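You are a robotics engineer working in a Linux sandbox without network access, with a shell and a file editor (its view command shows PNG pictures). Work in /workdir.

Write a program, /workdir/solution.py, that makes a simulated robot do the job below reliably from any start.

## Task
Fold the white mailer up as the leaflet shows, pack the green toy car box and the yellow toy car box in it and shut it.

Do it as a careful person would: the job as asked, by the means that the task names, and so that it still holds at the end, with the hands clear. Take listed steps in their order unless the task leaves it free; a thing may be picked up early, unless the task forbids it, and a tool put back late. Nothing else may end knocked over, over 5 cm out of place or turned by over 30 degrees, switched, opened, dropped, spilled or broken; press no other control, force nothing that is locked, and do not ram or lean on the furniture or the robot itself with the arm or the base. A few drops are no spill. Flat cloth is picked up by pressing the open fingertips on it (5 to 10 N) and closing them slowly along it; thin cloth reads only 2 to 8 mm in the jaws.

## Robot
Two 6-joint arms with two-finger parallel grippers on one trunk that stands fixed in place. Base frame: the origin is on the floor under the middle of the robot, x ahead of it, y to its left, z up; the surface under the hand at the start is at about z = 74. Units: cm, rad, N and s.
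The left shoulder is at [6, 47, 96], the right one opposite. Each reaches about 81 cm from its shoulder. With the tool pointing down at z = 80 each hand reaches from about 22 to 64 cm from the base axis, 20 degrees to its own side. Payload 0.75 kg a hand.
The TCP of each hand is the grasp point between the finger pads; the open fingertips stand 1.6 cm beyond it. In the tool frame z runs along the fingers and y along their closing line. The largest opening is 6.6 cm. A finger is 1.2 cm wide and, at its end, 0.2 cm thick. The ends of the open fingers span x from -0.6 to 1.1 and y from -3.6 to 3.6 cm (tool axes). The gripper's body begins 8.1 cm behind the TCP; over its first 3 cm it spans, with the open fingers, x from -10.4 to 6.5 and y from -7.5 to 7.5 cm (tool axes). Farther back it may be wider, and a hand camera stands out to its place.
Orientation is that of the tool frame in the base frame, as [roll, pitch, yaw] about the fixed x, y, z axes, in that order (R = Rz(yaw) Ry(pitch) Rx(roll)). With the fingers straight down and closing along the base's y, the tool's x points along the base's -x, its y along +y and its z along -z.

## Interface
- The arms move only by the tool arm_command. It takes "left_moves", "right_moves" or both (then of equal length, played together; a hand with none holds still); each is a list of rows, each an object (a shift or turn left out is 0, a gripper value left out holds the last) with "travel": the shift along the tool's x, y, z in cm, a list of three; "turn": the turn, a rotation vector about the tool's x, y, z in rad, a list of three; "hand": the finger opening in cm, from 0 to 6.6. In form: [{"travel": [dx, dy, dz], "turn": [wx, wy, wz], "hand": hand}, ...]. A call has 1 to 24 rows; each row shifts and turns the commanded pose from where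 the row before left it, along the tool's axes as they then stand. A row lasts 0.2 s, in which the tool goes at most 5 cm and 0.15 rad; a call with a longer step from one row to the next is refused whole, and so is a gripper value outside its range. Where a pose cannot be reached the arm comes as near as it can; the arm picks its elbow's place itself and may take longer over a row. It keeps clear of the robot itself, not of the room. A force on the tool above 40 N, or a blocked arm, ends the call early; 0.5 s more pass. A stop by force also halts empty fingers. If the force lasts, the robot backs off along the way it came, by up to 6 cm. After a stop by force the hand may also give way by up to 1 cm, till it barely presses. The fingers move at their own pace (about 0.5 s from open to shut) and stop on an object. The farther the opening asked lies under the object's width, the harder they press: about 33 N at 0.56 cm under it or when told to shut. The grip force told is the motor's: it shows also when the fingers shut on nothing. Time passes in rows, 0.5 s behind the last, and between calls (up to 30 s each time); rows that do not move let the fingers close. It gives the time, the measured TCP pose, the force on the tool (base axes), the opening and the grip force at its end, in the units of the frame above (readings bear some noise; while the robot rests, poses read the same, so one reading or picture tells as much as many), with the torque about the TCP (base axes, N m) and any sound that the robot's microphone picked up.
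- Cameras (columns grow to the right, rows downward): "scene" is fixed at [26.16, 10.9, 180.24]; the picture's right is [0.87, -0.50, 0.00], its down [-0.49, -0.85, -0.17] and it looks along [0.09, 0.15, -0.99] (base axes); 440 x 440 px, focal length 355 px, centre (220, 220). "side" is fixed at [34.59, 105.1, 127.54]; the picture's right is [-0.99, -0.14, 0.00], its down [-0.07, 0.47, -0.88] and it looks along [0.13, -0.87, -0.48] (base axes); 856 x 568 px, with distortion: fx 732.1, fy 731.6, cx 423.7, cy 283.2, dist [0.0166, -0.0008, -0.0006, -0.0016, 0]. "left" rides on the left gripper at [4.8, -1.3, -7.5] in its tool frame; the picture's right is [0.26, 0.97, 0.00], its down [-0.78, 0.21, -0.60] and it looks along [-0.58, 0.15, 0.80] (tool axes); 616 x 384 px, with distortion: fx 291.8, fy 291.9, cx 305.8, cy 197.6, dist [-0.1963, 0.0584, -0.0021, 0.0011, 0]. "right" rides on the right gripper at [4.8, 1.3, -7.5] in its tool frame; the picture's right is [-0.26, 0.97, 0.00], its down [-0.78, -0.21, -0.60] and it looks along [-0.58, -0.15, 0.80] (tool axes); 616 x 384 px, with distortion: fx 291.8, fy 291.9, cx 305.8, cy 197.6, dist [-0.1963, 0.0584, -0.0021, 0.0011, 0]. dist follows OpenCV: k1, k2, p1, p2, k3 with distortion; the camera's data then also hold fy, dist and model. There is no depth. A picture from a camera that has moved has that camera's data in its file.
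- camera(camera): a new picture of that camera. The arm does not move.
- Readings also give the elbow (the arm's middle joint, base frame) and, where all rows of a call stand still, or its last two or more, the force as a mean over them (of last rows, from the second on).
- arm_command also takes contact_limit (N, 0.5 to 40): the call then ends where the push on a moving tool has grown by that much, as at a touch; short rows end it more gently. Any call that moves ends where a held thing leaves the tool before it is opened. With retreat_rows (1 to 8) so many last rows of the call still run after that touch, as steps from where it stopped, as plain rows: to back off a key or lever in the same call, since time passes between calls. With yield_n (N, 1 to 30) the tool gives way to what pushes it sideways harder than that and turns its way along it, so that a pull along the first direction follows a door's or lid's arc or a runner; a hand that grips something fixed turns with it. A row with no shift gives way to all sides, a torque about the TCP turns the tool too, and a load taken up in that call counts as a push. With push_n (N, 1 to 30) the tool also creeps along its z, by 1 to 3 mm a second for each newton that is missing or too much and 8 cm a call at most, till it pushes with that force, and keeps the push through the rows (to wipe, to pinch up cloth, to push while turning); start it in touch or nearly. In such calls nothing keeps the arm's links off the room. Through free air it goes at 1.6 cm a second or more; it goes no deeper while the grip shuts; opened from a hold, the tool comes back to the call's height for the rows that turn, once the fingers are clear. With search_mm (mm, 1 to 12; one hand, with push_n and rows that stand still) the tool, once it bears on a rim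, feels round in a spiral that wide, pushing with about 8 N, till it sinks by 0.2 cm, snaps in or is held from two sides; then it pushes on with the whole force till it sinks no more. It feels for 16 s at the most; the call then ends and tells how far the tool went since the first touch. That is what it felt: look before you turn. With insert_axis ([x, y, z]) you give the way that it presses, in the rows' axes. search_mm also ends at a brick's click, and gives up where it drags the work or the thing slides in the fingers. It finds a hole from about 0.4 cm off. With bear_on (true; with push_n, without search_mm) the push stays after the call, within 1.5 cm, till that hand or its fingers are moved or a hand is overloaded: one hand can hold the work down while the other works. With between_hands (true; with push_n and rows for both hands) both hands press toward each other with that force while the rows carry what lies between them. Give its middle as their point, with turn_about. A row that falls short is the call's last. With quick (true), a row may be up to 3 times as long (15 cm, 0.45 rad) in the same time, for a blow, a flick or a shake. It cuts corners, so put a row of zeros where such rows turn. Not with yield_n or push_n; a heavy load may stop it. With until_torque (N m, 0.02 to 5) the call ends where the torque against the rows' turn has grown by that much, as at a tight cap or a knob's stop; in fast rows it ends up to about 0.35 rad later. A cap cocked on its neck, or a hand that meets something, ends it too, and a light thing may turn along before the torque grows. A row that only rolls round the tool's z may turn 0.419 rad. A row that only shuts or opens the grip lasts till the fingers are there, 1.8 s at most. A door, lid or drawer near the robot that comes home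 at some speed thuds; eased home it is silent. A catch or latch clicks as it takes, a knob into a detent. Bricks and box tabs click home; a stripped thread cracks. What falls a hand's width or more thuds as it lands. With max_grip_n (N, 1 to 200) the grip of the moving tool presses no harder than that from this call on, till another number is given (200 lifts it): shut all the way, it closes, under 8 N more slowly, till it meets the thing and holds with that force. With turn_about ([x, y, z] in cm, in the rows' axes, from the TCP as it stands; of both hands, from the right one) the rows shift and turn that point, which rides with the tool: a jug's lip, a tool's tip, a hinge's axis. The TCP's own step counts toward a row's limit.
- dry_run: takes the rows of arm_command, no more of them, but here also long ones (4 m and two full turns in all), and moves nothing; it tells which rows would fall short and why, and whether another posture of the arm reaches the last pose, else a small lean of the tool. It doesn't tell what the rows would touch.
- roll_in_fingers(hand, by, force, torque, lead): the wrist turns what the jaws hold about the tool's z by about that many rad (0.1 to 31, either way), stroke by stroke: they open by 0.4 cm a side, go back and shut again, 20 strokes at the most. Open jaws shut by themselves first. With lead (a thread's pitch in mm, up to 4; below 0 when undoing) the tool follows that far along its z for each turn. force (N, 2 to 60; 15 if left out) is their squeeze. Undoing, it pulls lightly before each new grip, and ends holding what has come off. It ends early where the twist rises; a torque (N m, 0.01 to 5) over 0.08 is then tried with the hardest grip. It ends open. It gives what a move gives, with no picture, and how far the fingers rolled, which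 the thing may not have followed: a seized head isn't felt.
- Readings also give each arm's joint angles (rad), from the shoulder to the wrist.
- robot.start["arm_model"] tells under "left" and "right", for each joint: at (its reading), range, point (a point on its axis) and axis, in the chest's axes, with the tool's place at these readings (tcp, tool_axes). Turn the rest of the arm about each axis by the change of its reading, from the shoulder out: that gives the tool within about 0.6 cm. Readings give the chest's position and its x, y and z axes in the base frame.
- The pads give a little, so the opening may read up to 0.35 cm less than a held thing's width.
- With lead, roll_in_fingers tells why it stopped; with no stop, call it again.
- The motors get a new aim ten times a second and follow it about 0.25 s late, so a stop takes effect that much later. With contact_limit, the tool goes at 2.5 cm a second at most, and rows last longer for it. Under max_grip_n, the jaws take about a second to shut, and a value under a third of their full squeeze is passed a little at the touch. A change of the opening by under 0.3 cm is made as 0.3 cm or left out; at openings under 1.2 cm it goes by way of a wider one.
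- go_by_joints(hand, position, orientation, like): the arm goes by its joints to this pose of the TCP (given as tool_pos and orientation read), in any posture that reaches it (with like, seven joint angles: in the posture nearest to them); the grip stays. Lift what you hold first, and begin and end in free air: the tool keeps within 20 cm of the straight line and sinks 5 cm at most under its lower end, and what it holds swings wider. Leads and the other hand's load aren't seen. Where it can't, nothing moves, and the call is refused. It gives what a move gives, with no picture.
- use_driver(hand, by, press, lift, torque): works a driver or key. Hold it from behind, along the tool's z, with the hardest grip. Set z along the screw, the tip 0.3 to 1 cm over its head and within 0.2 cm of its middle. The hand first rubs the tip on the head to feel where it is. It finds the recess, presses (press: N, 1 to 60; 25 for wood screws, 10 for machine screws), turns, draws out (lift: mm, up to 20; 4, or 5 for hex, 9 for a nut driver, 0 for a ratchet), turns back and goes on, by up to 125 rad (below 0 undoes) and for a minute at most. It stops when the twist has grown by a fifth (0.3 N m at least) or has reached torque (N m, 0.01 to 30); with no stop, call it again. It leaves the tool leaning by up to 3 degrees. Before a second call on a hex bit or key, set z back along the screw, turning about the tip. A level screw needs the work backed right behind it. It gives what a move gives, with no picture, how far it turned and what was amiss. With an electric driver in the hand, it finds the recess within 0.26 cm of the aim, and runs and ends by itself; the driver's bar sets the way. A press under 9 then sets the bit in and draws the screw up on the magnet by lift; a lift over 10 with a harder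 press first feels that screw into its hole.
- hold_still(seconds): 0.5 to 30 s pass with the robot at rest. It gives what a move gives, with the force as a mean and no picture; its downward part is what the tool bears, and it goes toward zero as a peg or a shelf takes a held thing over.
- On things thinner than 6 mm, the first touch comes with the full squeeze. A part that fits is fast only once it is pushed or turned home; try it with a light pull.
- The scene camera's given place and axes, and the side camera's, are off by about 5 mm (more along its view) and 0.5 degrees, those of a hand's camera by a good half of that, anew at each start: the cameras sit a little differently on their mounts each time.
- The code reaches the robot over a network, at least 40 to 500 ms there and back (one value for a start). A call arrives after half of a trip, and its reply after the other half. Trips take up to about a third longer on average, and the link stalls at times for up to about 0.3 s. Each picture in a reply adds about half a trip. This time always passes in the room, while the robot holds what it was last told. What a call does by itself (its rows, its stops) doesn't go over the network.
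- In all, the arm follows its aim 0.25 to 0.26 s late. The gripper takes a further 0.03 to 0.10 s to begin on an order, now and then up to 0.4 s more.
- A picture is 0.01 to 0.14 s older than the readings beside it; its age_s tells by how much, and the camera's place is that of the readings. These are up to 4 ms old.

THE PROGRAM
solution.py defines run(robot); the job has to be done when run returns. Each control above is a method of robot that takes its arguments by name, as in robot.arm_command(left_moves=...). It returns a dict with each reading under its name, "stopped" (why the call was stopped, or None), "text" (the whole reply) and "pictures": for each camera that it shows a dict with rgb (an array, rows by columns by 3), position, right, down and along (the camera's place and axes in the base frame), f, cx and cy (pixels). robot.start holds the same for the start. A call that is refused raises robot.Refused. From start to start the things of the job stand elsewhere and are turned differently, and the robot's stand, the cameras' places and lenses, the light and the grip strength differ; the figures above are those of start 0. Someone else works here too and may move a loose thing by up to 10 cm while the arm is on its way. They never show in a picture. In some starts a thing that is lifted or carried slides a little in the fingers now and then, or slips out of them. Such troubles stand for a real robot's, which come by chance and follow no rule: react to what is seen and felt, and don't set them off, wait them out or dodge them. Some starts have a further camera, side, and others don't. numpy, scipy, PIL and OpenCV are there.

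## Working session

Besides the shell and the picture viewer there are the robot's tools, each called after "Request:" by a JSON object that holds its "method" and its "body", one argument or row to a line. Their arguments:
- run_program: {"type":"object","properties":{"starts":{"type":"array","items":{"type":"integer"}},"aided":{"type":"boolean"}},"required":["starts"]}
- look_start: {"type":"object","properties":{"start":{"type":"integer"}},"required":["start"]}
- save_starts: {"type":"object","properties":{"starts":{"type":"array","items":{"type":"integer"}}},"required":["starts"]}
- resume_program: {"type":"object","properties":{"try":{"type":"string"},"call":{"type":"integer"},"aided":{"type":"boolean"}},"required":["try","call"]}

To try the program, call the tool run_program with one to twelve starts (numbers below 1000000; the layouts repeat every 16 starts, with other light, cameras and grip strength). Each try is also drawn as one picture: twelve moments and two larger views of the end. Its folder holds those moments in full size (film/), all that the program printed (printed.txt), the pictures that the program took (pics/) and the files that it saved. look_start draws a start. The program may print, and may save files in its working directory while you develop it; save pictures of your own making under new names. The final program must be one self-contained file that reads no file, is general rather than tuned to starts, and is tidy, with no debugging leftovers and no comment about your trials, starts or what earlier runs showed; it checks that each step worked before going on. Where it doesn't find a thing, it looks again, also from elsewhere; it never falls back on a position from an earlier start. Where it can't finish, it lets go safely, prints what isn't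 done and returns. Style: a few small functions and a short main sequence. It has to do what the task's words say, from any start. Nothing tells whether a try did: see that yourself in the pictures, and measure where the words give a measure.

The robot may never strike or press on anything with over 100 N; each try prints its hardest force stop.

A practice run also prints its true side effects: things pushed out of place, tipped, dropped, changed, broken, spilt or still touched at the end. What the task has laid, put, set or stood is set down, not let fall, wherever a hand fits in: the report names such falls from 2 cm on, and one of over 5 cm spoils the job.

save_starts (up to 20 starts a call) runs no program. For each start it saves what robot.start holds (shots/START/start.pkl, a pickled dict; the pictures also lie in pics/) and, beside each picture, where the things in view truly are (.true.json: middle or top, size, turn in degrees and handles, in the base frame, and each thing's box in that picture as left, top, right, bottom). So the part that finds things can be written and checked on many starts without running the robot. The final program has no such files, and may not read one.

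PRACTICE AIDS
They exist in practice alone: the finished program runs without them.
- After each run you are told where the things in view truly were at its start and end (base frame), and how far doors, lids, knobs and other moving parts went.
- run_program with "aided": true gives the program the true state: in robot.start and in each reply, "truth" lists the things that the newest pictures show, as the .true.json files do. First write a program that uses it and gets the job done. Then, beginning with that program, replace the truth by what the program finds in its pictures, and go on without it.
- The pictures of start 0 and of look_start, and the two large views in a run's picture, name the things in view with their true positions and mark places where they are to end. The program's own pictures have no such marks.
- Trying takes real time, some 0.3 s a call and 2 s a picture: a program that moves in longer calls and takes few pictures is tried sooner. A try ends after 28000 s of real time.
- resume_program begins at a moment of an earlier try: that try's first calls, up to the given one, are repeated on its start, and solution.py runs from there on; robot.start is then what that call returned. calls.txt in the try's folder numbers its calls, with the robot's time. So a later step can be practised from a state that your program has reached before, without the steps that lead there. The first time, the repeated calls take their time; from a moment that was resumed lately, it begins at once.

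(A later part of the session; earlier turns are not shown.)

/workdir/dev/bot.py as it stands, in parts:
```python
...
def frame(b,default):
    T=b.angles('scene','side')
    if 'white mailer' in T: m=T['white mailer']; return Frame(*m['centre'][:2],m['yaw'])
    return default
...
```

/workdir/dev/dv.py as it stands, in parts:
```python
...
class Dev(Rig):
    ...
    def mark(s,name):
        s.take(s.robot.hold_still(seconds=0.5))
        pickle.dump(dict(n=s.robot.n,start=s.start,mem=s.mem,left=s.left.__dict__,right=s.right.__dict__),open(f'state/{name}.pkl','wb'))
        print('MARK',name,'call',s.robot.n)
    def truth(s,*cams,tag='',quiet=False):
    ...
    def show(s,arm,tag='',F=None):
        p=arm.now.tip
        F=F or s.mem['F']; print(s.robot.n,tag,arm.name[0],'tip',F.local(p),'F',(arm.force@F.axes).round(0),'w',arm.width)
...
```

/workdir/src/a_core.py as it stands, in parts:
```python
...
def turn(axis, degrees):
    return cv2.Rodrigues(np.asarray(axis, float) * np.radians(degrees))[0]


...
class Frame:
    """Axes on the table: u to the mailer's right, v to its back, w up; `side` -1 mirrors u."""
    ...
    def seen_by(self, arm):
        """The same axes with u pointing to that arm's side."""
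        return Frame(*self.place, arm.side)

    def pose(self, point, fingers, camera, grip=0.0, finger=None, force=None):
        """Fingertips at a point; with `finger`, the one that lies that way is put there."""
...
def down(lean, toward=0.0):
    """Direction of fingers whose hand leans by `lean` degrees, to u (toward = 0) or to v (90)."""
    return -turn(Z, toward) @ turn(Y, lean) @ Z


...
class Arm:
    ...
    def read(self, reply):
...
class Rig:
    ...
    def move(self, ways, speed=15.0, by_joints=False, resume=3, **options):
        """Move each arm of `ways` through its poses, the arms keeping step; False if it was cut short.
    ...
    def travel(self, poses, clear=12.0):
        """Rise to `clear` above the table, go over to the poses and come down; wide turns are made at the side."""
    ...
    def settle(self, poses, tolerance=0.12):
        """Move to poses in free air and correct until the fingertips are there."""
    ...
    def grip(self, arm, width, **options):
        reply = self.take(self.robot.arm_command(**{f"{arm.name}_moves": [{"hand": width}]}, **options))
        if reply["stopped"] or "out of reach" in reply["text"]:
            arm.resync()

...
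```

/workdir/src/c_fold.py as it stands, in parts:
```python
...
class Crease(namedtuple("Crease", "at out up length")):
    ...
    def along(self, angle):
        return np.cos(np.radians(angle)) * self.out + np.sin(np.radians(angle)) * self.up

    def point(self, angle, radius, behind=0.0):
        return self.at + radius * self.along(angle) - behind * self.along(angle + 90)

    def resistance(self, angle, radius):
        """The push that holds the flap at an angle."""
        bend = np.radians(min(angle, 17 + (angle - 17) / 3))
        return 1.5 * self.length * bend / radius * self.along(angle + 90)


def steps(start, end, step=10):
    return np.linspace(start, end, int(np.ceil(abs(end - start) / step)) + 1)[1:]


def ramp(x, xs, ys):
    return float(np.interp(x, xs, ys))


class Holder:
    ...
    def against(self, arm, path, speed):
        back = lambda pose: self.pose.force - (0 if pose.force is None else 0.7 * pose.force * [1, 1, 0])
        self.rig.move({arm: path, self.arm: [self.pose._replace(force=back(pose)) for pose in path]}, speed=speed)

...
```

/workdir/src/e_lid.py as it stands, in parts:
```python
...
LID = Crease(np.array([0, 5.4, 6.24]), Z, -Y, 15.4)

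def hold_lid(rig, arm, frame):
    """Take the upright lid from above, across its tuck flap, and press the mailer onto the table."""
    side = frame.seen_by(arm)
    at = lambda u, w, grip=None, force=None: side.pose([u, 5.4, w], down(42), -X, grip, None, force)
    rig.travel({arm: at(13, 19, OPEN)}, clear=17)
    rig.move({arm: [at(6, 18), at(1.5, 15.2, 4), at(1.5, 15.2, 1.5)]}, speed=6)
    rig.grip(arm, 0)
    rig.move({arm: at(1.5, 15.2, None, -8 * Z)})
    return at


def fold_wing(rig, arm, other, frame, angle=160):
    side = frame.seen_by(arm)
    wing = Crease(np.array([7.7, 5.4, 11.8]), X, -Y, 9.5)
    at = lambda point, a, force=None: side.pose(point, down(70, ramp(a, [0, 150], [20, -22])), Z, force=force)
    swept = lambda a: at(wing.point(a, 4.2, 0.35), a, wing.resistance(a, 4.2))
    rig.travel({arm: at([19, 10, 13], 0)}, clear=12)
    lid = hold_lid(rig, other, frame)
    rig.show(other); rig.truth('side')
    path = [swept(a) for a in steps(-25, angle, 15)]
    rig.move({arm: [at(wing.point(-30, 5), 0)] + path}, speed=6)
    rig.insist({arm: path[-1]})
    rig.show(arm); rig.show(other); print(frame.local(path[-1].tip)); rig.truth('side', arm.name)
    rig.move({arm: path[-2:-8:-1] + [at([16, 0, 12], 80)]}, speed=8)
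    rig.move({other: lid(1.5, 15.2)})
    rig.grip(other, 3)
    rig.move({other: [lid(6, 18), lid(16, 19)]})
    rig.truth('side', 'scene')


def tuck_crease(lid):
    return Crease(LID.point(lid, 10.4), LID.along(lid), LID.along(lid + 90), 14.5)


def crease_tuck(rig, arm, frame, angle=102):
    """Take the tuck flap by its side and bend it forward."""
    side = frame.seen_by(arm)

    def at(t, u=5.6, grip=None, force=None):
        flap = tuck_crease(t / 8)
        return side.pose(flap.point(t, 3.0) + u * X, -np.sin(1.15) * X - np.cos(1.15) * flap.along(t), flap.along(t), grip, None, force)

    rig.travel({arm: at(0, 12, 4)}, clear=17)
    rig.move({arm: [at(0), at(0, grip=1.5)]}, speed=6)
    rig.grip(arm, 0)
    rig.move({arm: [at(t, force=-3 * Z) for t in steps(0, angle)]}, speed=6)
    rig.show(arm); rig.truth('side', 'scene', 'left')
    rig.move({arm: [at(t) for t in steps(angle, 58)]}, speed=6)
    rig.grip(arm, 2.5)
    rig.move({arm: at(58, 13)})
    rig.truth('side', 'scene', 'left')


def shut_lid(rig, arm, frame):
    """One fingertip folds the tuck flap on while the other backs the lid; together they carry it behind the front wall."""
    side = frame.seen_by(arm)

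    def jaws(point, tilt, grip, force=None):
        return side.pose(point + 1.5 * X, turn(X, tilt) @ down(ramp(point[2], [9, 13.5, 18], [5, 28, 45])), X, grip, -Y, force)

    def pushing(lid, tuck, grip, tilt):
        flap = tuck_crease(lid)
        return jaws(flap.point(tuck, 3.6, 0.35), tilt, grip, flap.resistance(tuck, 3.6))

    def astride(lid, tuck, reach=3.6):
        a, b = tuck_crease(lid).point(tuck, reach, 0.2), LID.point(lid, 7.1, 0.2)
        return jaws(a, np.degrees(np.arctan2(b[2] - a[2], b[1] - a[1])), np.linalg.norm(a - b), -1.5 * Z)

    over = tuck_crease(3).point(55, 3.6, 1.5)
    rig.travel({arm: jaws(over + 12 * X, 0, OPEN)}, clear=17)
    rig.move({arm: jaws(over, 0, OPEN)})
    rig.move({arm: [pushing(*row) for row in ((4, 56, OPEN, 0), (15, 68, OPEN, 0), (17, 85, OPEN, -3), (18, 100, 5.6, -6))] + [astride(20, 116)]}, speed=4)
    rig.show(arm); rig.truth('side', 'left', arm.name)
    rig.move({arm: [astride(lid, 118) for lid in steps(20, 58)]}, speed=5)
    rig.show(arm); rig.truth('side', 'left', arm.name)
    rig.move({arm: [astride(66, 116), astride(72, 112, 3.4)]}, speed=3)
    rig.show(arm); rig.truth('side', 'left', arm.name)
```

View /workdir/view/a.png

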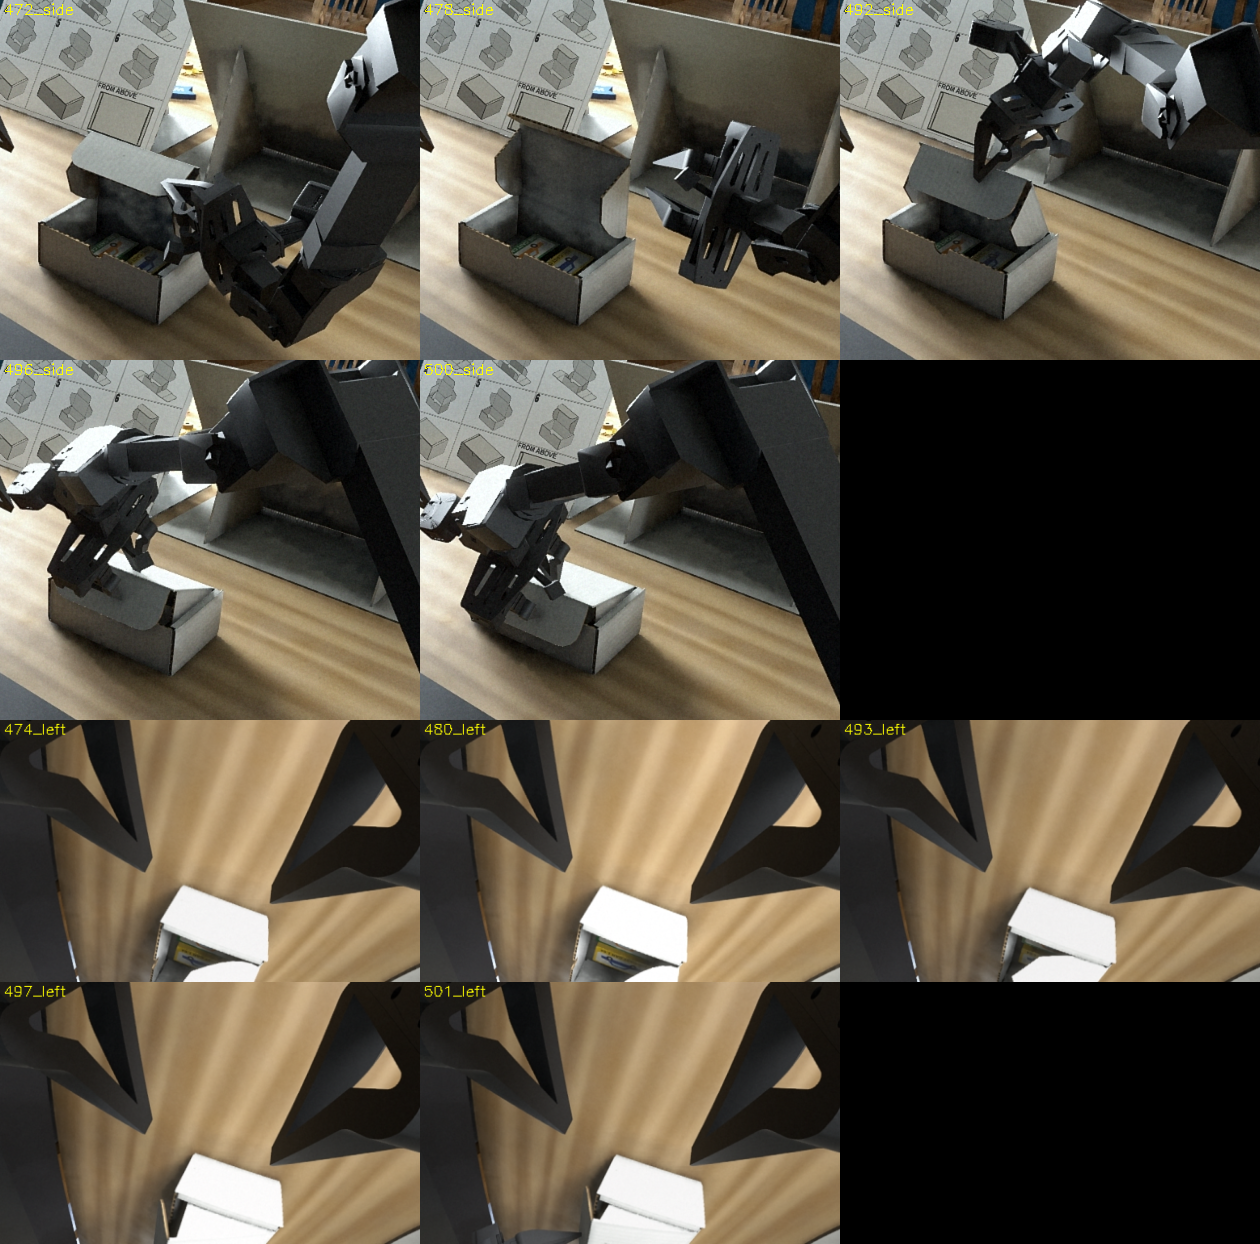

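```bash
cd /workdir; python3 - <<'E'
s=open('src/e_lid.py').read()
a=s.index('def hold_lid'); b=s.index('def fold_wing')
s=s[:a]+'''def on_lid(arm, frame, u=1.5, w=15.2, grip=None, force=None):
    return frame.seen_by(arm).pose([u, 5.4, w], down(42), -X, grip, None, force)


def take_lid(rig, arm, frame):
    """Take the upright lid from above, across its tuck flap."""
    rig.travel({arm: on_lid(arm, frame, 13, 19, OPEN)}, clear=17)
    rig.move({arm: [on_lid(arm, frame, 6, 18), on_lid(arm, frame, grip=4), on_lid(arm, frame, grip=1.5)]}, speed=6)
    rig.grip(arm, 0)


def leave_lid(rig, arm, frame):
    rig.move({arm: on_lid(arm, frame)}, speed=4)
    rig.grip(arm, 3.5)
    rig.move({arm: [on_lid(arm, frame, 6, 18), on_lid(arm, frame, 16, 19)]})


'''+s[b:]
s=s.replace('''    lid = hold_lid(rig, other, frame)
''','''    take_lid(rig, other, frame)
    rig.move({other: on_lid(other, frame, force=-8 * Z)})
''')
a=s.index('    rig.move({other: lid(1.5'); b=s.index("    rig.truth('side', 'scene')\n")
s=s[:a]+'    leave_lid(rig, other, frame)\n'+s[b:]
s=s.replace('def crease_tuck(rig, arm, frame, angle=102):','''class Backstop(Holder):
    """A fingertip behind the back wall, so that the mailer cannot slide away."""

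    def __init__(self, rig, arm, frame):
        self.rig, self.arm, self.side = rig, arm, frame.seen_by(arm)
        self.pose = self.at(0, 6.0)._replace(force=np.zeros(3))
        rig.travel({arm: self.at(13, 10)}, clear=8)
        rig.move({arm: [self.at(3, 8), self.at(0, 6.5)]}, speed=8)
        rig.settle({arm: self.pose})

    def at(self, u, v):
        return self.side.pose([u, v, 4.6], down(55, 30), Z - 0.3 * Y)

    def leave(self):
        self.rig.move({self.arm: [self.at(2, 8.5), self.at(15, 11)]})


def crease_tuck(rig, arm, stop, frame, angle=104):''')
s=s.replace('''    rig.move({arm: [at(t, force=-3 * Z) for t in steps(0, angle)]}, speed=6)''','''    stop.against(arm, [at(t, force=t / 80 * Y - 2 * Z) for t in steps(0, angle)], speed=6)''')
s=s.replace('''    rig.move({arm: [at(t) for t in steps(angle, 58)]}, speed=6)''','''    stop.against(arm, [at(t) for t in steps(angle, 58)], speed=6)''')
s=s.replace("rig.truth('side', 'scene', 'left')","rig.truth('side', 'scene')")
s=s[:s.index('def shut_lid')]+'''def shut_lid(rig, arm, stop, frame):
    """One fingertip folds the tuck flap on while the other backs the lid; together they carry it behind the front wall."""
    side = frame.seen_by(arm)

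    def jaws(point, tilt, grip, force=None, finger=-Y):
        return side.pose(point + 0.5 * X, turn(X, tilt) @ down(ramp(point[2], [9, 13.5, 18], [5, 28, 45])), X, grip, finger, force)

    def pushing(lid, tuck, grip, tilt):
        flap = tuck_crease(lid)
        return jaws(flap.point(tuck, 4, 0.35), tilt, grip, flap.resistance(tuck, 4))

    def astride(lid, tuck, reach=3.6):
        a, b = tuck_crease(lid).point(tuck, reach, 0.2), LID.point(lid, 6.6, 0.2)
        tilt = np.degrees(np.arctan2(b[2] - a[2], b[1] - a[1]))
        return jaws(a, tilt, np.linalg.norm(a - b), 2.5 * LID.along(lid + tuck + 90) + 2 * LID.along(lid + 90))

    def st(): rig.show(arm); rig.show(stop.arm); rig.truth('side', 'scene')
    over = tuck_crease(3).point(52, 4, 1.5)
    rig.travel({arm: jaws(over + 12 * X, 0, OPEN)}, clear=17)
    rig.move({arm: jaws(over, 0, OPEN)})
    stop.against(arm, [pushing(*row) for row in ((4, 54, OPEN, 0), (14, 68, OPEN, 0), (17, 85, OPEN, -3), (18, 100, 5.6, -6))] + [astride(22, 116, 3.9)], speed=8)
    st()
    stop.against(arm, [astride(lid, 117) for lid in steps(22, 56)], speed=6)
    st()
    stop.against(arm, [astride(64, 115), astride(71, 110, 3.2)], speed=3)
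    st()
    press = lambda lid, tilt, grip, force: jaws(LID.point(lid, 6.6, 0.2), tilt, grip, force * LID.along(lid + 90), Y)
    stop.against(arm, [press(72, 35, OPEN, 2), press(80, 20, OPEN, 3), press(90, 10, OPEN, 4)], speed=3)
    st()
    rig.move({arm: press(90, 10, OPEN, 12)})
    st()
    rig.move({arm: [press(90, 10, OPEN, 2), press(60, 10, OPEN, 0)]}, speed=4)
    stop.leave()
    rig.move({arm: jaws(np.array([17, -5, 12]), 0, OPEN)})
    st()
'''
open('src/e_lid.py','w').write(s)
E
cat > solution.py <<'E'
import sys; sys.path.insert(0,'/workdir/dev')
from dv import *
def run(robot):
    b=Dev(robot,('038','wings')); L,R=b.arms
    F=b.mem['F']=Frame(40.7,5.1,-89)
    b.mem['folds'].update({'right wing':93})
    take_lid(b,L,F); F=b.mem['F']=Frame(37.5,5,-90); leave_lid(b,L,F); b.truth('scene','side'); b.mark('home')
    F=b.mem['F']
    stop=Backstop(b,L,F)
    crease_tuck(b,R,stop,F); b.mark('creased')
    b.mem['folds'].update({'tuck':55})
    shut_lid(b,R,stop,b.mem['F']); b.mark('shut')
E
python3 dev/mock.py 2>&1| grep -i 'mock\|fail\|error\|MARK'
```

```text
402 ** MOCK card lf-l[11-11]0.3 of 12
403 ** MOCK card lf-l[0-0]0.0 lf-t[0-0]0.1 of 1
404 ** MOCK card lf-l[0-3]0.0 lf-t[0-3]0.0 of 4
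MARK home call 409
413 ** MOCK card lf-l[9-9]0.3 of 10
414 ** MOCK card lf-bw[0-0]0.4 lf-l[0-0]0.1 of 1
418 ** MOCK card rf-t[6-6]0.1 of 7
419 ** MOCK card rf-t[0-0]0.1 of 1
420 ** MOCK card lf-bw[0-21]0.4 lf-l[0-21]0.1 rf-t[0-0]0.3 rf-rwg[20-21]0.1 of 22
423 ** MOCK card lf-bw[0-9]0.4 lf-l[0-9]0.1 rf-rwg[0-0]0.3 of 10
MARK creased call 428
434 ** MOCK card rf-t[1-2]0.3 of 4
435 ** MOCK card lf-bw[0-7]0.4 lf-l[0-7]0.1 rf-t[2-7]0.0 rf-l[3-7]0.0 of 8
438 ** MOCK card lf-bw[0-7]0.4 lf-l[0-7]0.1 rf-l[0-0]0.3 rf-t[0-4]0.0 rrail-t[2-3]0.4 of 8
441 ** MOCK card lf-bw[0-3]0.4 lf-l[0-3]0.1 of 4
444 ** MOCK card lf-bw[0-7]0.4 lf-l[0-7]0.1 of 8
450 ** MOCK card rrail-t[4-6]0.1 of 7
452 ** MOCK card rf-t[0-1]0.0 rrail-t[0-0]0.0 rf-rwg[1-1]0.0 of 6
MARK shut call 455
mock done 455 calls 223 rows
```

Request:
{"method": "resume_program", "body": {
  "try": "038_start14",
  "call": 398,
  "aided": true
}}

```text
start 14: the program ran to its end; ended at 797 s after 59 calls; force stops 0; side effects: none; picture: runs/040_start14/film.png
truly, at the start (base frame, cm): white mailer middle [32.3, 14.4, 74.1], turned -96.0 degrees; green toy car box middle [49.6, 42.4, 74.9], turned -28.0 degrees; white mailer inside top [32.7, 14.4, 74.3], turned -96.0 degrees; yellow toy car box middle [38.9, -11.4, 74.9], turned 20.0 degrees; white mailer right inner wall middle [30.2, -4.1, 74.1], turned to 0.0 degrees (shut 90.0, open 0.0); white mailer right wall top middle [30.6, -0.8, 74.1], turned to 0.0 degrees (shut 90.0, open 0.0); white mailer right back ear middle [39.3, 2.7, 74.1], turned to 0.0 degrees (shut 90.0, open 0.0); white mailer right outer wall middle [31.0, 2.6, 74.1], turned to -0.0 degrees (shut 90.0, open 0.0); white mailer right lid wing middle [47.8, 2.7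, 74.1], turned to 0.0 degrees (shut 90.0, open 0.0); white mailer right front ear middle [22.8, 4.6, 74.1], turned to -0.0 degrees (shut 90.0, open 0.0); white mailer back wall middle [40.7, 13.5, 74.1], turned to -0.0 degrees (shut 90.0, open 0.0); white mailer lid middle [48.9, 12.6, 74.1], turned to -0.0 degrees (shut 90.0, open 0.0); white mailer front wall middle [23.9, 15.4, 74.1], turned to 0.0 degrees (shut 90.0, open 0.0); white mailer left inner wall middle [34.4, 32.9, 74.1], turned to 0.0 degrees (shut 90.0, open 0.0); white mailer left wall top middle [34.0, 29.6, 74.1], turned to 0.0 degrees (shut 90.0, open 0.0); white mailer left back ear middle [41.8, 24.3, 74.1], turned to 0.0 degrees (shut 90.0, open 0.0)
truly, at the end (base frame, cm): white mailer middle [36.2, 4.8, 74.1], turned -90.0 degrees; green toy car box middle [36.6, 7.5, 75.2], turned -180.0 degrees; yellow toy car box middle [37.0, 2.4, 75.2], turned -179.0 degrees; white mailer right wall top middle [36.2, -3.7, 80.3], turned to 86.0 degrees (shut 90.0, open 0.0); white mailer right lid wing middle [35.9, -2.8, 79.2], turned to 92.6 degrees (shut 90.0, open 0.0); white mailer right outer wall middle [36.2, -4.1, 77.2], turned to 89.6 degrees (shut 90.0, open 0.0); white mailer right inner wall middle [36.2, -3.3, 77.3], turned to 93.3 degrees (shut 90.0, open 0.0); white mailer right front ear middle [33.2, -3.7, 77.1], turned to 89.5 degrees (shut 90.0, open 0.0); white mailer left wall top middle [36.1, 13.3, 80.3], turned to 79.8 degrees (shut 90.0, open 0.0); white mailer left outer wall middle [36.1, 13.6, 77.2], turned to 89.6 degrees (shut 90.0, open 0.0); white mailer left inner wall middle [36.1, 12.9, 77.4], turned to 99.4 degrees (shut 90.0, open 0.0); white mailer left lid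 wing middle [35.8, 12.4, 79.2], turned to 91.9 degrees (shut 90.0, open 0.0); white mailer back wall middle [41.5, 4.8, 77.2], turned to 90.6 degrees (shut 90.0, open 0.0); white mailer lid middle [36.4, 4.8, 81.4], turned to 76.5 degrees (shut 90.0, open 0.0); white mailer tuck flap middle [31.1, 4.8, 79.9], turned to 99.8 degrees (shut 90.0, open 0.0); white mailer front wall middle [30.7, 4.7, 77.2], turned to 88.9 degrees (shut 90.0, open 0.0)
truly, parts that move: white mailer right inner wall turns from 90 (shut) to 0 (open) degrees: 0 at the start, 0 to 93.3 on the way, 93.3 at the end; white mailer right wall top turns from 90 (shut) to 0 (open) degrees: 0 at the start, 0 to 86 on the way, 86 at the end; white mailer right back ear turns from 90 (shut) to 0 (open) degrees: 0 at the start, 0 to 0 on the way, 0 at the end; white mailer right outer wall turns from 90 (shut) to 0 (open) degrees: -0 at the start, -0 to 89.6 on the way, 89.6 at the end; white mailer right lid wing turns from 90 (shut) to 0 (open) degrees: 0 at the start, 0 to 92.8 on the way, 92.6 at the end; white mailer right front ear turns from 90 (shut) to 0 (open) degrees: -0 at the start, -0 to 89.5 on the way, 89.5 at the end; white mailer back wall turns from 90 (shut) to 0 (open) degrees: -0 at the start, -0 to 91.3 on the way, 90.6 at the end; white mailer lid turns from 90 (shut) to 0 (open) degrees: -0 at the start, -2.4 to 80.8 on the way, 76.5 at the end
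408  T [37.8, 5.2, 74.1] -90.0  bw:90 liw:99 llw:92 low:90 lwt:80 rfe:90 riw:93 rlw:93 row:90 rwt:86
MARK home call 409
422  r tip [ 5.41  0.13 15.17] F [ 5. -7.  7.] w 0.18
424  T [38.2, 5.6, 74.1] -89.0  bw:91 liw:99 llw:92 low:90 lwt:80 l:14 rfe:90 riw:93 rlw:93 row:90 rwt:86 tf:100
429  T [37.7, 5.3, 74.1] -89.0  bw:91 fw:90 lfe:90 liw:99 llw:92 low:90 lwt:80 l:1 riw:93 rlw:93 row:90 rwt:86
MARK creased call 430
437  r tip [ 0.39  0.81 12.84] F [ 7. -7.  4.] w 4.42
437  l tip [0.46 5.97 5.08] F [ 1.  2. -3.] w 0.0
439  T [37.7, 5.3, 74.1] -89.0  bw:91 fw:90 liw:99 llw:92 low:90 lwt:80 l:19 riw:93 rlw:93 row:90 rwt:86 tf:122
440  r tip [ 0.56 -1.92  9.29] F [-3. -0.  6.] w 4.11
440  l tip [0.52 5.8  5.04] F [-1. -0. -2.] w 0.0
442  T [37.5, 5.0, 74.1] -89.0  bw:91 fw:90 liw:99 llw:92 low:90 lwt:80 l:51 rfe:90 riw:93 rlw:93 rwt:86 tf:127
443  r tip [ 0.42 -2.44  7.4 ] F [-1. -1.  7.] w 4.37
443  l tip [0.2  6.02 5.03] F [ 2.  3. -4.] w 0.0
445  T [37.5, 4.9, 74.1] -89.0  bw:91 fw:90 liw:99 llw:92 lwt:80 l:68 rfe:90 riw:93 rlw:93 row:90 rwt:86 tf:121
446  r tip [ 0.28 -3.22  6.53] F [ 7. -2. 10.] w 6.47
446  l tip [0.14 6.15 5.  ] F [ 3.  2. -3.] w 0.0
448  T [36.7, 5.0, 74.1] -90.0  bw:91 fw:86 liw:99 llw:92 lwt:80 l:80 rfe:90 riw:93 rlw:93 row:90 rwt:86 tf:96
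449  r tip [ 0.4  -2.42  6.48] F [ 2.  2. 16.] w 6.47
449  l tip [0.19 6.95 5.  ] F [ 2.  2. -3.] w 0.0
451  T [36.7, 5.0, 74.2] -90.0  bw:91 fw:86 liw:99 llw:92 lwt:80 l:81 rfe:90 riw:93 rlw:93 row:90 rwt:86 tf:96
454  r tip [17.47 -0.56 11.82] F [-5.  5. -1.] w 6.58
454  l tip [-15.15  12.19   4.85] F [ 3. 10. -4.] w 0.0
456  T [36.2, 4.8, 74.1] -90.0  bw:91 lfe:90 liw:99 llw:92 low:90 lwt:80 l:76 rfe:90 riw:93 rlw:93 row:90 rwt:86
MARK shut call 457
```

```bash
cd /workdir; python3 dev/mont.py last side 3 340 140 760 500 1
```

```text
/workdir/runs/040_start14 9 (1080, 1260, 3)
```

View /workdir/view/a.png

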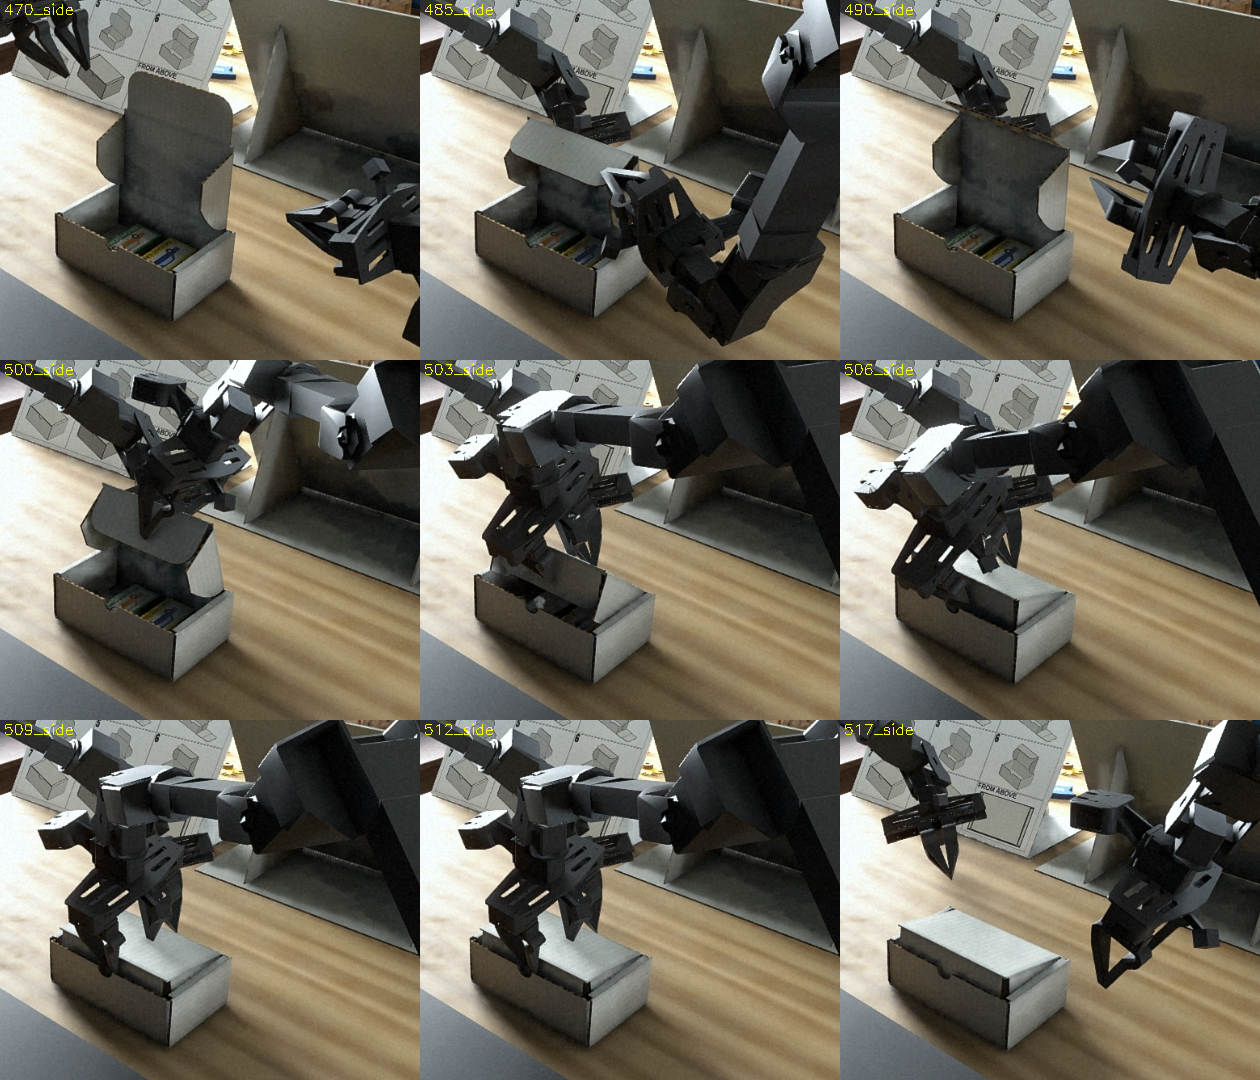

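```bash
cd /workdir; python3 - <<'E'
s=open('src/e_lid.py').read()
a=s.index("    def st(): rig.show")
s=s[:a]+'''    def st(): rig.show(arm); rig.truth('side')
    over = tuck_crease(3).point(52, 4, 1.5)
    rig.travel({arm: jaws(over + 12 * X, 0, OPEN)}, clear=17)
    rig.move({arm: jaws(over, 0, OPEN)})
    path = [pushing(*row) for row in ((4, 54, OPEN, 0), (14, 68, OPEN, 0), (17, 85, OPEN, -3), (18, 98, 5.8, -6))]
    stop.against(arm, path + [astride(lid, 110, ramp(lid, [22, 56], [3.9, 3.4])) for lid in steps(14, 56)], speed=8)
    st()
    stop.against(arm, [astride(64, 108, 3.2), astride(70, 104, 2.8)], speed=3)
    st()
    press = lambda lid, tilt, force: jaws(LID.point(lid, 6.6, 0.2), tilt, 5.2, force * LID.along(lid + 90), Y)
    stop.against(arm, [press(71, 25, 2)._replace(grip=4.8), press(73, 10, 2), press(80, -5, 3), press(90, -14, 4)], speed=3)
    st()
    rig.move({arm: press(90, -14, 12)})
    st()
    rig.move({arm: [press(90, -14, 2), press(60, -10, 0)]}, speed=4)
    st()
    stop.leave()
    top = lambda w, force=None: side.pose([0, -4, w], down(15), X, 0, None, force)
    rig.move({arm: [top(10), top(6.5)]}, speed=4)
    st()
    rig.move({arm: top(6.3, -10 * Z)}, speed=4)
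    st()
    rig.move({arm: [top(6.5), top(9)]}, speed=4)
    rig.move({arm: jaws(np.array([17, -5, 12]), 0, OPEN)})
    st()
'''
open('src/e_lid.py','w').write(s)
E
cat > solution.py <<'E'
import sys; sys.path.insert(0,'/workdir/dev')
from dv import *
def run(robot):
    b=Dev(robot,('040','creased')); L,R=b.arms
    F=b.mem['F']
    stop=Backstop.__new__(Backstop); stop.rig=b; stop.arm=L; stop.side=F.seen_by(L); stop.pose=stop.at(0,6)._replace(force=np.zeros(3))
    shut_lid(b,R,stop,F); b.mark('shut')
E
python3 dev/mock.py 2>&1| grep -i 'mock [{d]\|fail\|error\|MARK'
```

```text
MARK shut call 455
mock done 455 calls 122 rows
```

Request:
{"method": "resume_program", "body": {
  "try": "040_start14",
  "call": 430,
  "aided": true
}}

```text
start 14: the program ran to its end; ended at 801 s after 25 calls; force stops 0; side effects: none; picture: runs/041_start14/film.png
truly, at the start (base frame, cm): white mailer middle [32.3, 14.4, 74.1], turned -96.0 degrees; green toy car box middle [49.6, 42.4, 74.9], turned -28.0 degrees; white mailer inside top [32.7, 14.4, 74.3], turned -96.0 degrees; yellow toy car box middle [38.9, -11.4, 74.9], turned 20.0 degrees; white mailer right inner wall middle [30.2, -4.1, 74.1], turned to 0.0 degrees (shut 90.0, open 0.0); white mailer right wall top middle [30.6, -0.8, 74.1], turned to 0.0 degrees (shut 90.0, open 0.0); white mailer right back ear middle [39.3, 2.7, 74.1], turned to 0.0 degrees (shut 90.0, open 0.0); white mailer right outer wall middle [31.0, 2.6, 74.1], turned to -0.0 degrees (shut 90.0, open 0.0); white mailer right lid wing middle [47.8, 2.7, 74.1], turned to 0.0 degrees (shut 90.0, open 0.0); white mailer right front ear middle [22.8, 4.6, 74.1], turned to -0.0 degrees (shut 90.0, open 0.0);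 white mailer back wall middle [40.7, 13.5, 74.1], turned to -0.0 degrees (shut 90.0, open 0.0); white mailer lid middle [48.9, 12.6, 74.1], turned to -0.0 degrees (shut 90.0, open 0.0); white mailer front wall middle [23.9, 15.4, 74.1], turned to 0.0 degrees (shut 90.0, open 0.0); white mailer left inner wall middle [34.4, 32.9, 74.1], turned to 0.0 degrees (shut 90.0, open 0.0); white mailer left wall top middle [34.0, 29.6, 74.1], turned to 0.0 degrees (shut 90.0, open 0.0); white mailer left back ear middle [41.8, 24.3, 74.1], turned to 0.0 degrees (shut 90.0, open 0.0)
truly, at the end (base frame, cm): white mailer middle [37.2, 4.8, 74.1], turned -89.0 degrees; green toy car box middle [37.5, 7.5, 75.2], turned -180.0 degrees; yellow toy car box middle [37.9, 2.5, 75.2], turned -179.0 degrees; white mailer right wall top middle [37.3, -3.7, 80.3], turned to 86.0 degrees (shut 90.0, open 0.0); white mailer right outer wall middle [37.3, -4.0, 77.2], turned to 89.6 degrees (shut 90.0, open 0.0); white mailer right inner wall middle [37.3, -3.3, 77.3], turned to 93.3 degrees (shut 90.0, open 0.0); white mailer right front ear middle [34.2, -3.7, 77.1], turned to 89.5 degrees (shut 90.0, open 0.0); white mailer right lid wing middle [37.4, -2.8, 77.8], turned to 92.6 degrees (shut 90.0, open 0.0); white mailer left wall top middle [37.0, 13.4, 80.3], turned to 79.8 degrees (shut 90.0, open 0.0); white mailer left outer wall middle [37.0, 13.7, 77.2], turned to 89.6 degrees (shut 90.0, open 0.0); white mailer left inner wall middle [37.0, 13.0, 77.4], turned to 99.4 degrees (shut 90.0, open 0.0); white mailer left lid wing middle [37.2, 12.5, 77.8], turned to 91.9 degrees (shut 90.0, open 0.0); white mailer back wall middle [42.5, 4.9, 77.2], turned to 91.1 degrees (shut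 90.0, open 0.0); white mailer lid middle [37.2, 4.8, 80.0], turned to 91.5 degrees (shut 90.0, open 0.0); white mailer tuck flap middle [32.0, 4.8, 77.1], turned to 88.1 degrees (shut 90.0, open 0.0); white mailer front wall middle [31.7, 4.8, 77.2], turned to 89.3 degrees (shut 90.0, open 0.0)
truly, parts that move: white mailer right inner wall turns from 90 (shut) to 0 (open) degrees: 0 at the start, 0 to 93.3 on the way, 93.3 at the end; white mailer right wall top turns from 90 (shut) to 0 (open) degrees: 0 at the start, 0 to 86 on the way, 86 at the end; white mailer right back ear turns from 90 (shut) to 0 (open) degrees: 0 at the start, 0 to 0 on the way, 0 at the end; white mailer right outer wall turns from 90 (shut) to 0 (open) degrees: -0 at the start, -0 to 89.6 on the way, 89.6 at the end; white mailer right lid wing turns from 90 (shut) to 0 (open) degrees: 0 at the start, 0 to 92.8 on the way, 92.6 at the end; white mailer right front ear turns from 90 (shut) to 0 (open) degrees: -0 at the start, -0 to 89.5 on the way, 89.5 at the end; white mailer back wall turns from 90 (shut) to 0 (open) degrees: -0 at the start, -0 to 91.3 on the way, 91.1 at the end; white mailer lid turns from 90 (shut) to 0 (open) degrees: -0 at the start, -2.4 to 91.5 on the way, 91.5 at the end
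437  r tip [ 0.51 -1.98  9.59] F [ 8. -6.  4.] w 4.45
438  T [37.6, 5.1, 74.1] -89.0  bw:91 fw:90 liw:99 llw:92 low:90 lwt:80 l:49 rfe:90 riw:93 rlw:93 rwt:86 tf:120
439  r tip [ 0.39 -2.7   7.83] F [-2. -1.  7.] w 4.47
440  T [37.6, 5.0, 74.1] -89.0  bw:91 fw:90 liw:99 llw:92 low:90 lwt:80 l:67 rfe:90 riw:93 rlw:93 rwt:86 tf:116
441  r tip [-0.08 -3.56  7.67] F [ 4. -4.  8.] w 5.3
442  T [37.2, 4.8, 74.1] -89.0  bw:91 fw:89 liw:99 llw:92 lwt:80 l:91 rfe:90 riw:93 rlw:93 row:90 rwt:86 tf:88
443  r tip [ 0.16 -3.32  6.93] F [ 4. -6. 13.] w 5.25
444  T [37.2, 4.9, 74.1] -89.0  bw:91 fw:89 liw:99 llw:92 lwt:80 l:92 rfe:90 riw:93 rlw:93 row:90 rwt:86 tf:88
445  r tip [ 0.27 -2.41  9.84] F [-12.   9.  -2.] w 5.3
446  T [37.2, 4.9, 74.1] -89.0  bw:91 fw:89 liw:99 llw:92 low:90 lwt:80 l:92 rfe:90 riw:93 rlw:93 rwt:86 tf:88
448  r tip [-0.17 -3.67  6.22] F [0. 1. 3.] w 0.0
449  T [37.2, 4.9, 74.1] -89.0  bw:91 fw:89 lfe:90 liw:99 llw:92 lwt:80 l:92 rfe:90 riw:93 rlw:93 rwt:86 tf:88
450  r tip [-0.18 -3.65  6.16] F [ 0.  1. 17.] w 0.0
451  T [37.2, 4.9, 74.1] -89.0  bw:91 fw:89 lfe:90 liw:99 llw:92 lwt:80 l:92 rfe:90 riw:93 rlw:93 rwt:86 tf:88
453  r tip [17.18 -1.18 11.79] F [-5.  5. -2.] w 6.55
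454  T [37.2, 4.8, 74.1] -89.0  bw:91 lfe:90 liw:99 llw:92 low:90 lwt:80 l:92 rfe:90 riw:93 rlw:93 row:90 rwt:86
MARK shut call 455
```

```bash
cd /workdir; cp -r src src_ctx5a; python3 dev/mont.py last side 4 340 140 760 500 0.75
```

```text
/workdir/runs/041_start14 8 (540, 1260, 3)
```

View /workdir/view/a.png

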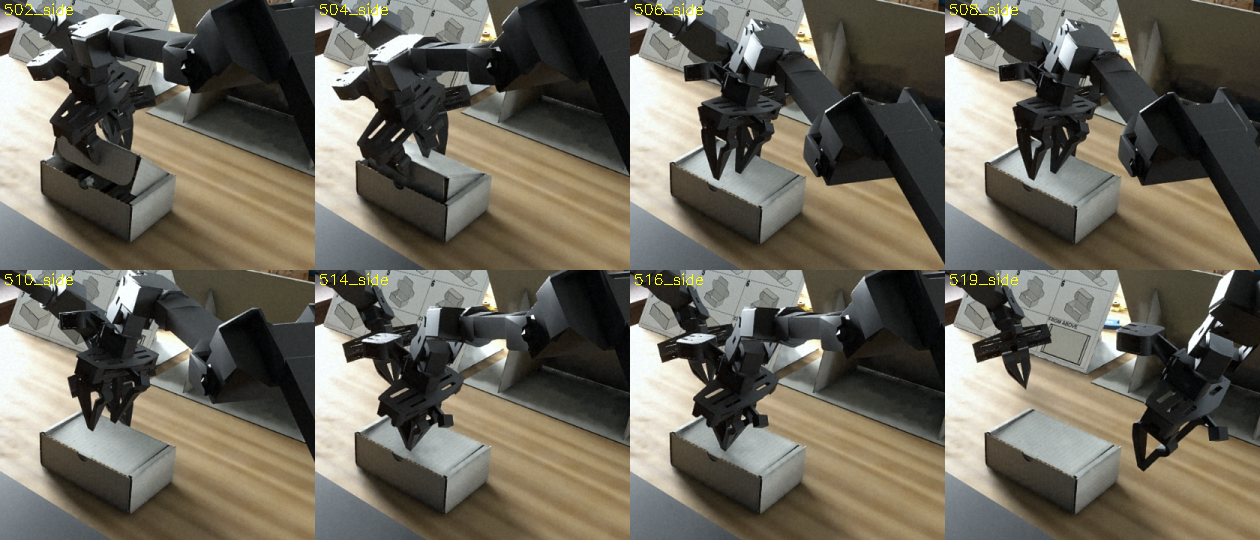

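```bash
cd /workdir; python3 - <<'E'
import cv2,numpy as np,json,os
ims=[]
for s in range(16):
    c=json.load(open(f'shots/{s}/pics/000_scene.json')); im=cv2.imread(f'shots/{s}/pics/000_scene.png')
    print(s,np.round(c['position']),np.round(c['along'],2),round(c['f']),im.shape,'dist' in c,os.path.exists(f'shots/{s}/pics/000_side.png') and np.round(json.load(open(f'shots/{s}/pics/000_side.json'))['position']))
    ims.append(cv2.resize(im,(400,400),interpolation=cv2.INTER_AREA))
cv2.imwrite('view/a.png',np.vstack([np.hstack(ims[i:i+4]) for i in range(0,16,4)]))
E
```

```text
0 [ 26.  11. 180.] [ 0.09  0.15 -0.99] 355 (440, 440, 3) False [ 35. 105. 128.]
1 [ 24.  18. 181.] [ 0.18  0.   -0.98] 421 (440, 440, 3) False [ 18. -64. 109.]
2 [ 20.  11. 184.] [ 0.21  0.08 -0.98] 453 (440, 440, 3) False [ 34. 115. 106.]
3 [ 14.   8. 178.] [ 0.3   0.21 -0.93] 410 (440, 440, 3) False [108.  67. 128.]
4 [-19.  -7. 225.] [ 0.41  0.03 -0.91] 473 (440, 440, 3) False [-35. -70. 135.]
5 [ 18.  12. 179.] [ 0.18  0.13 -0.98] 381 (440, 440, 3) False [ 40. 106. 123.]
6 [  3.  20. 178.] [ 0.35  0.04 -0.94] 486 (440, 440, 3) False [ 63. -64. 106.]
7 [ 16.   7. 180.] [ 0.29  0.11 -0.95] 503 (440, 440, 3) False [ -20. -122.  155.]
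8 [  3.  13. 175.] [ 0.34  0.13 -0.93] 432 (440, 440, 3) False [ 21. -62. 109.]
9 [ 17.  21. 182.] [ 0.22 -0.01 -0.98] 439 (440, 440, 3) False [ 19. -64. 122.]
10 [ -3.  21. 214.] [ 0.34  0.   -0.94] 604 (440, 440, 3) False [ 36. 112. 117.]
11 [ 16.   8. 179.] [ 0.26  0.16 -0.95] 411 (440, 440, 3) False [ 35. 113. 119.]
12 [ 24.  20. 181.] [ 0.12  0.04 -0.99] 403 (440, 440, 3) False [-12. -45. 124.]
13 [  2.  -2. 213.] [ 0.33  0.18 -0.93] 604 (440, 440, 3) False [ 54. -69. 108.]
14 [  9.  13. 217.] [ 0.24  0.04 -0.97] 604 (440, 440, 3) False [-22. -41. 128.]
15 [  6.  -8. 213.] [ 0.25  0.24 -0.94] 572 (440, 440, 3) False [ 18. -65. 118.]
```

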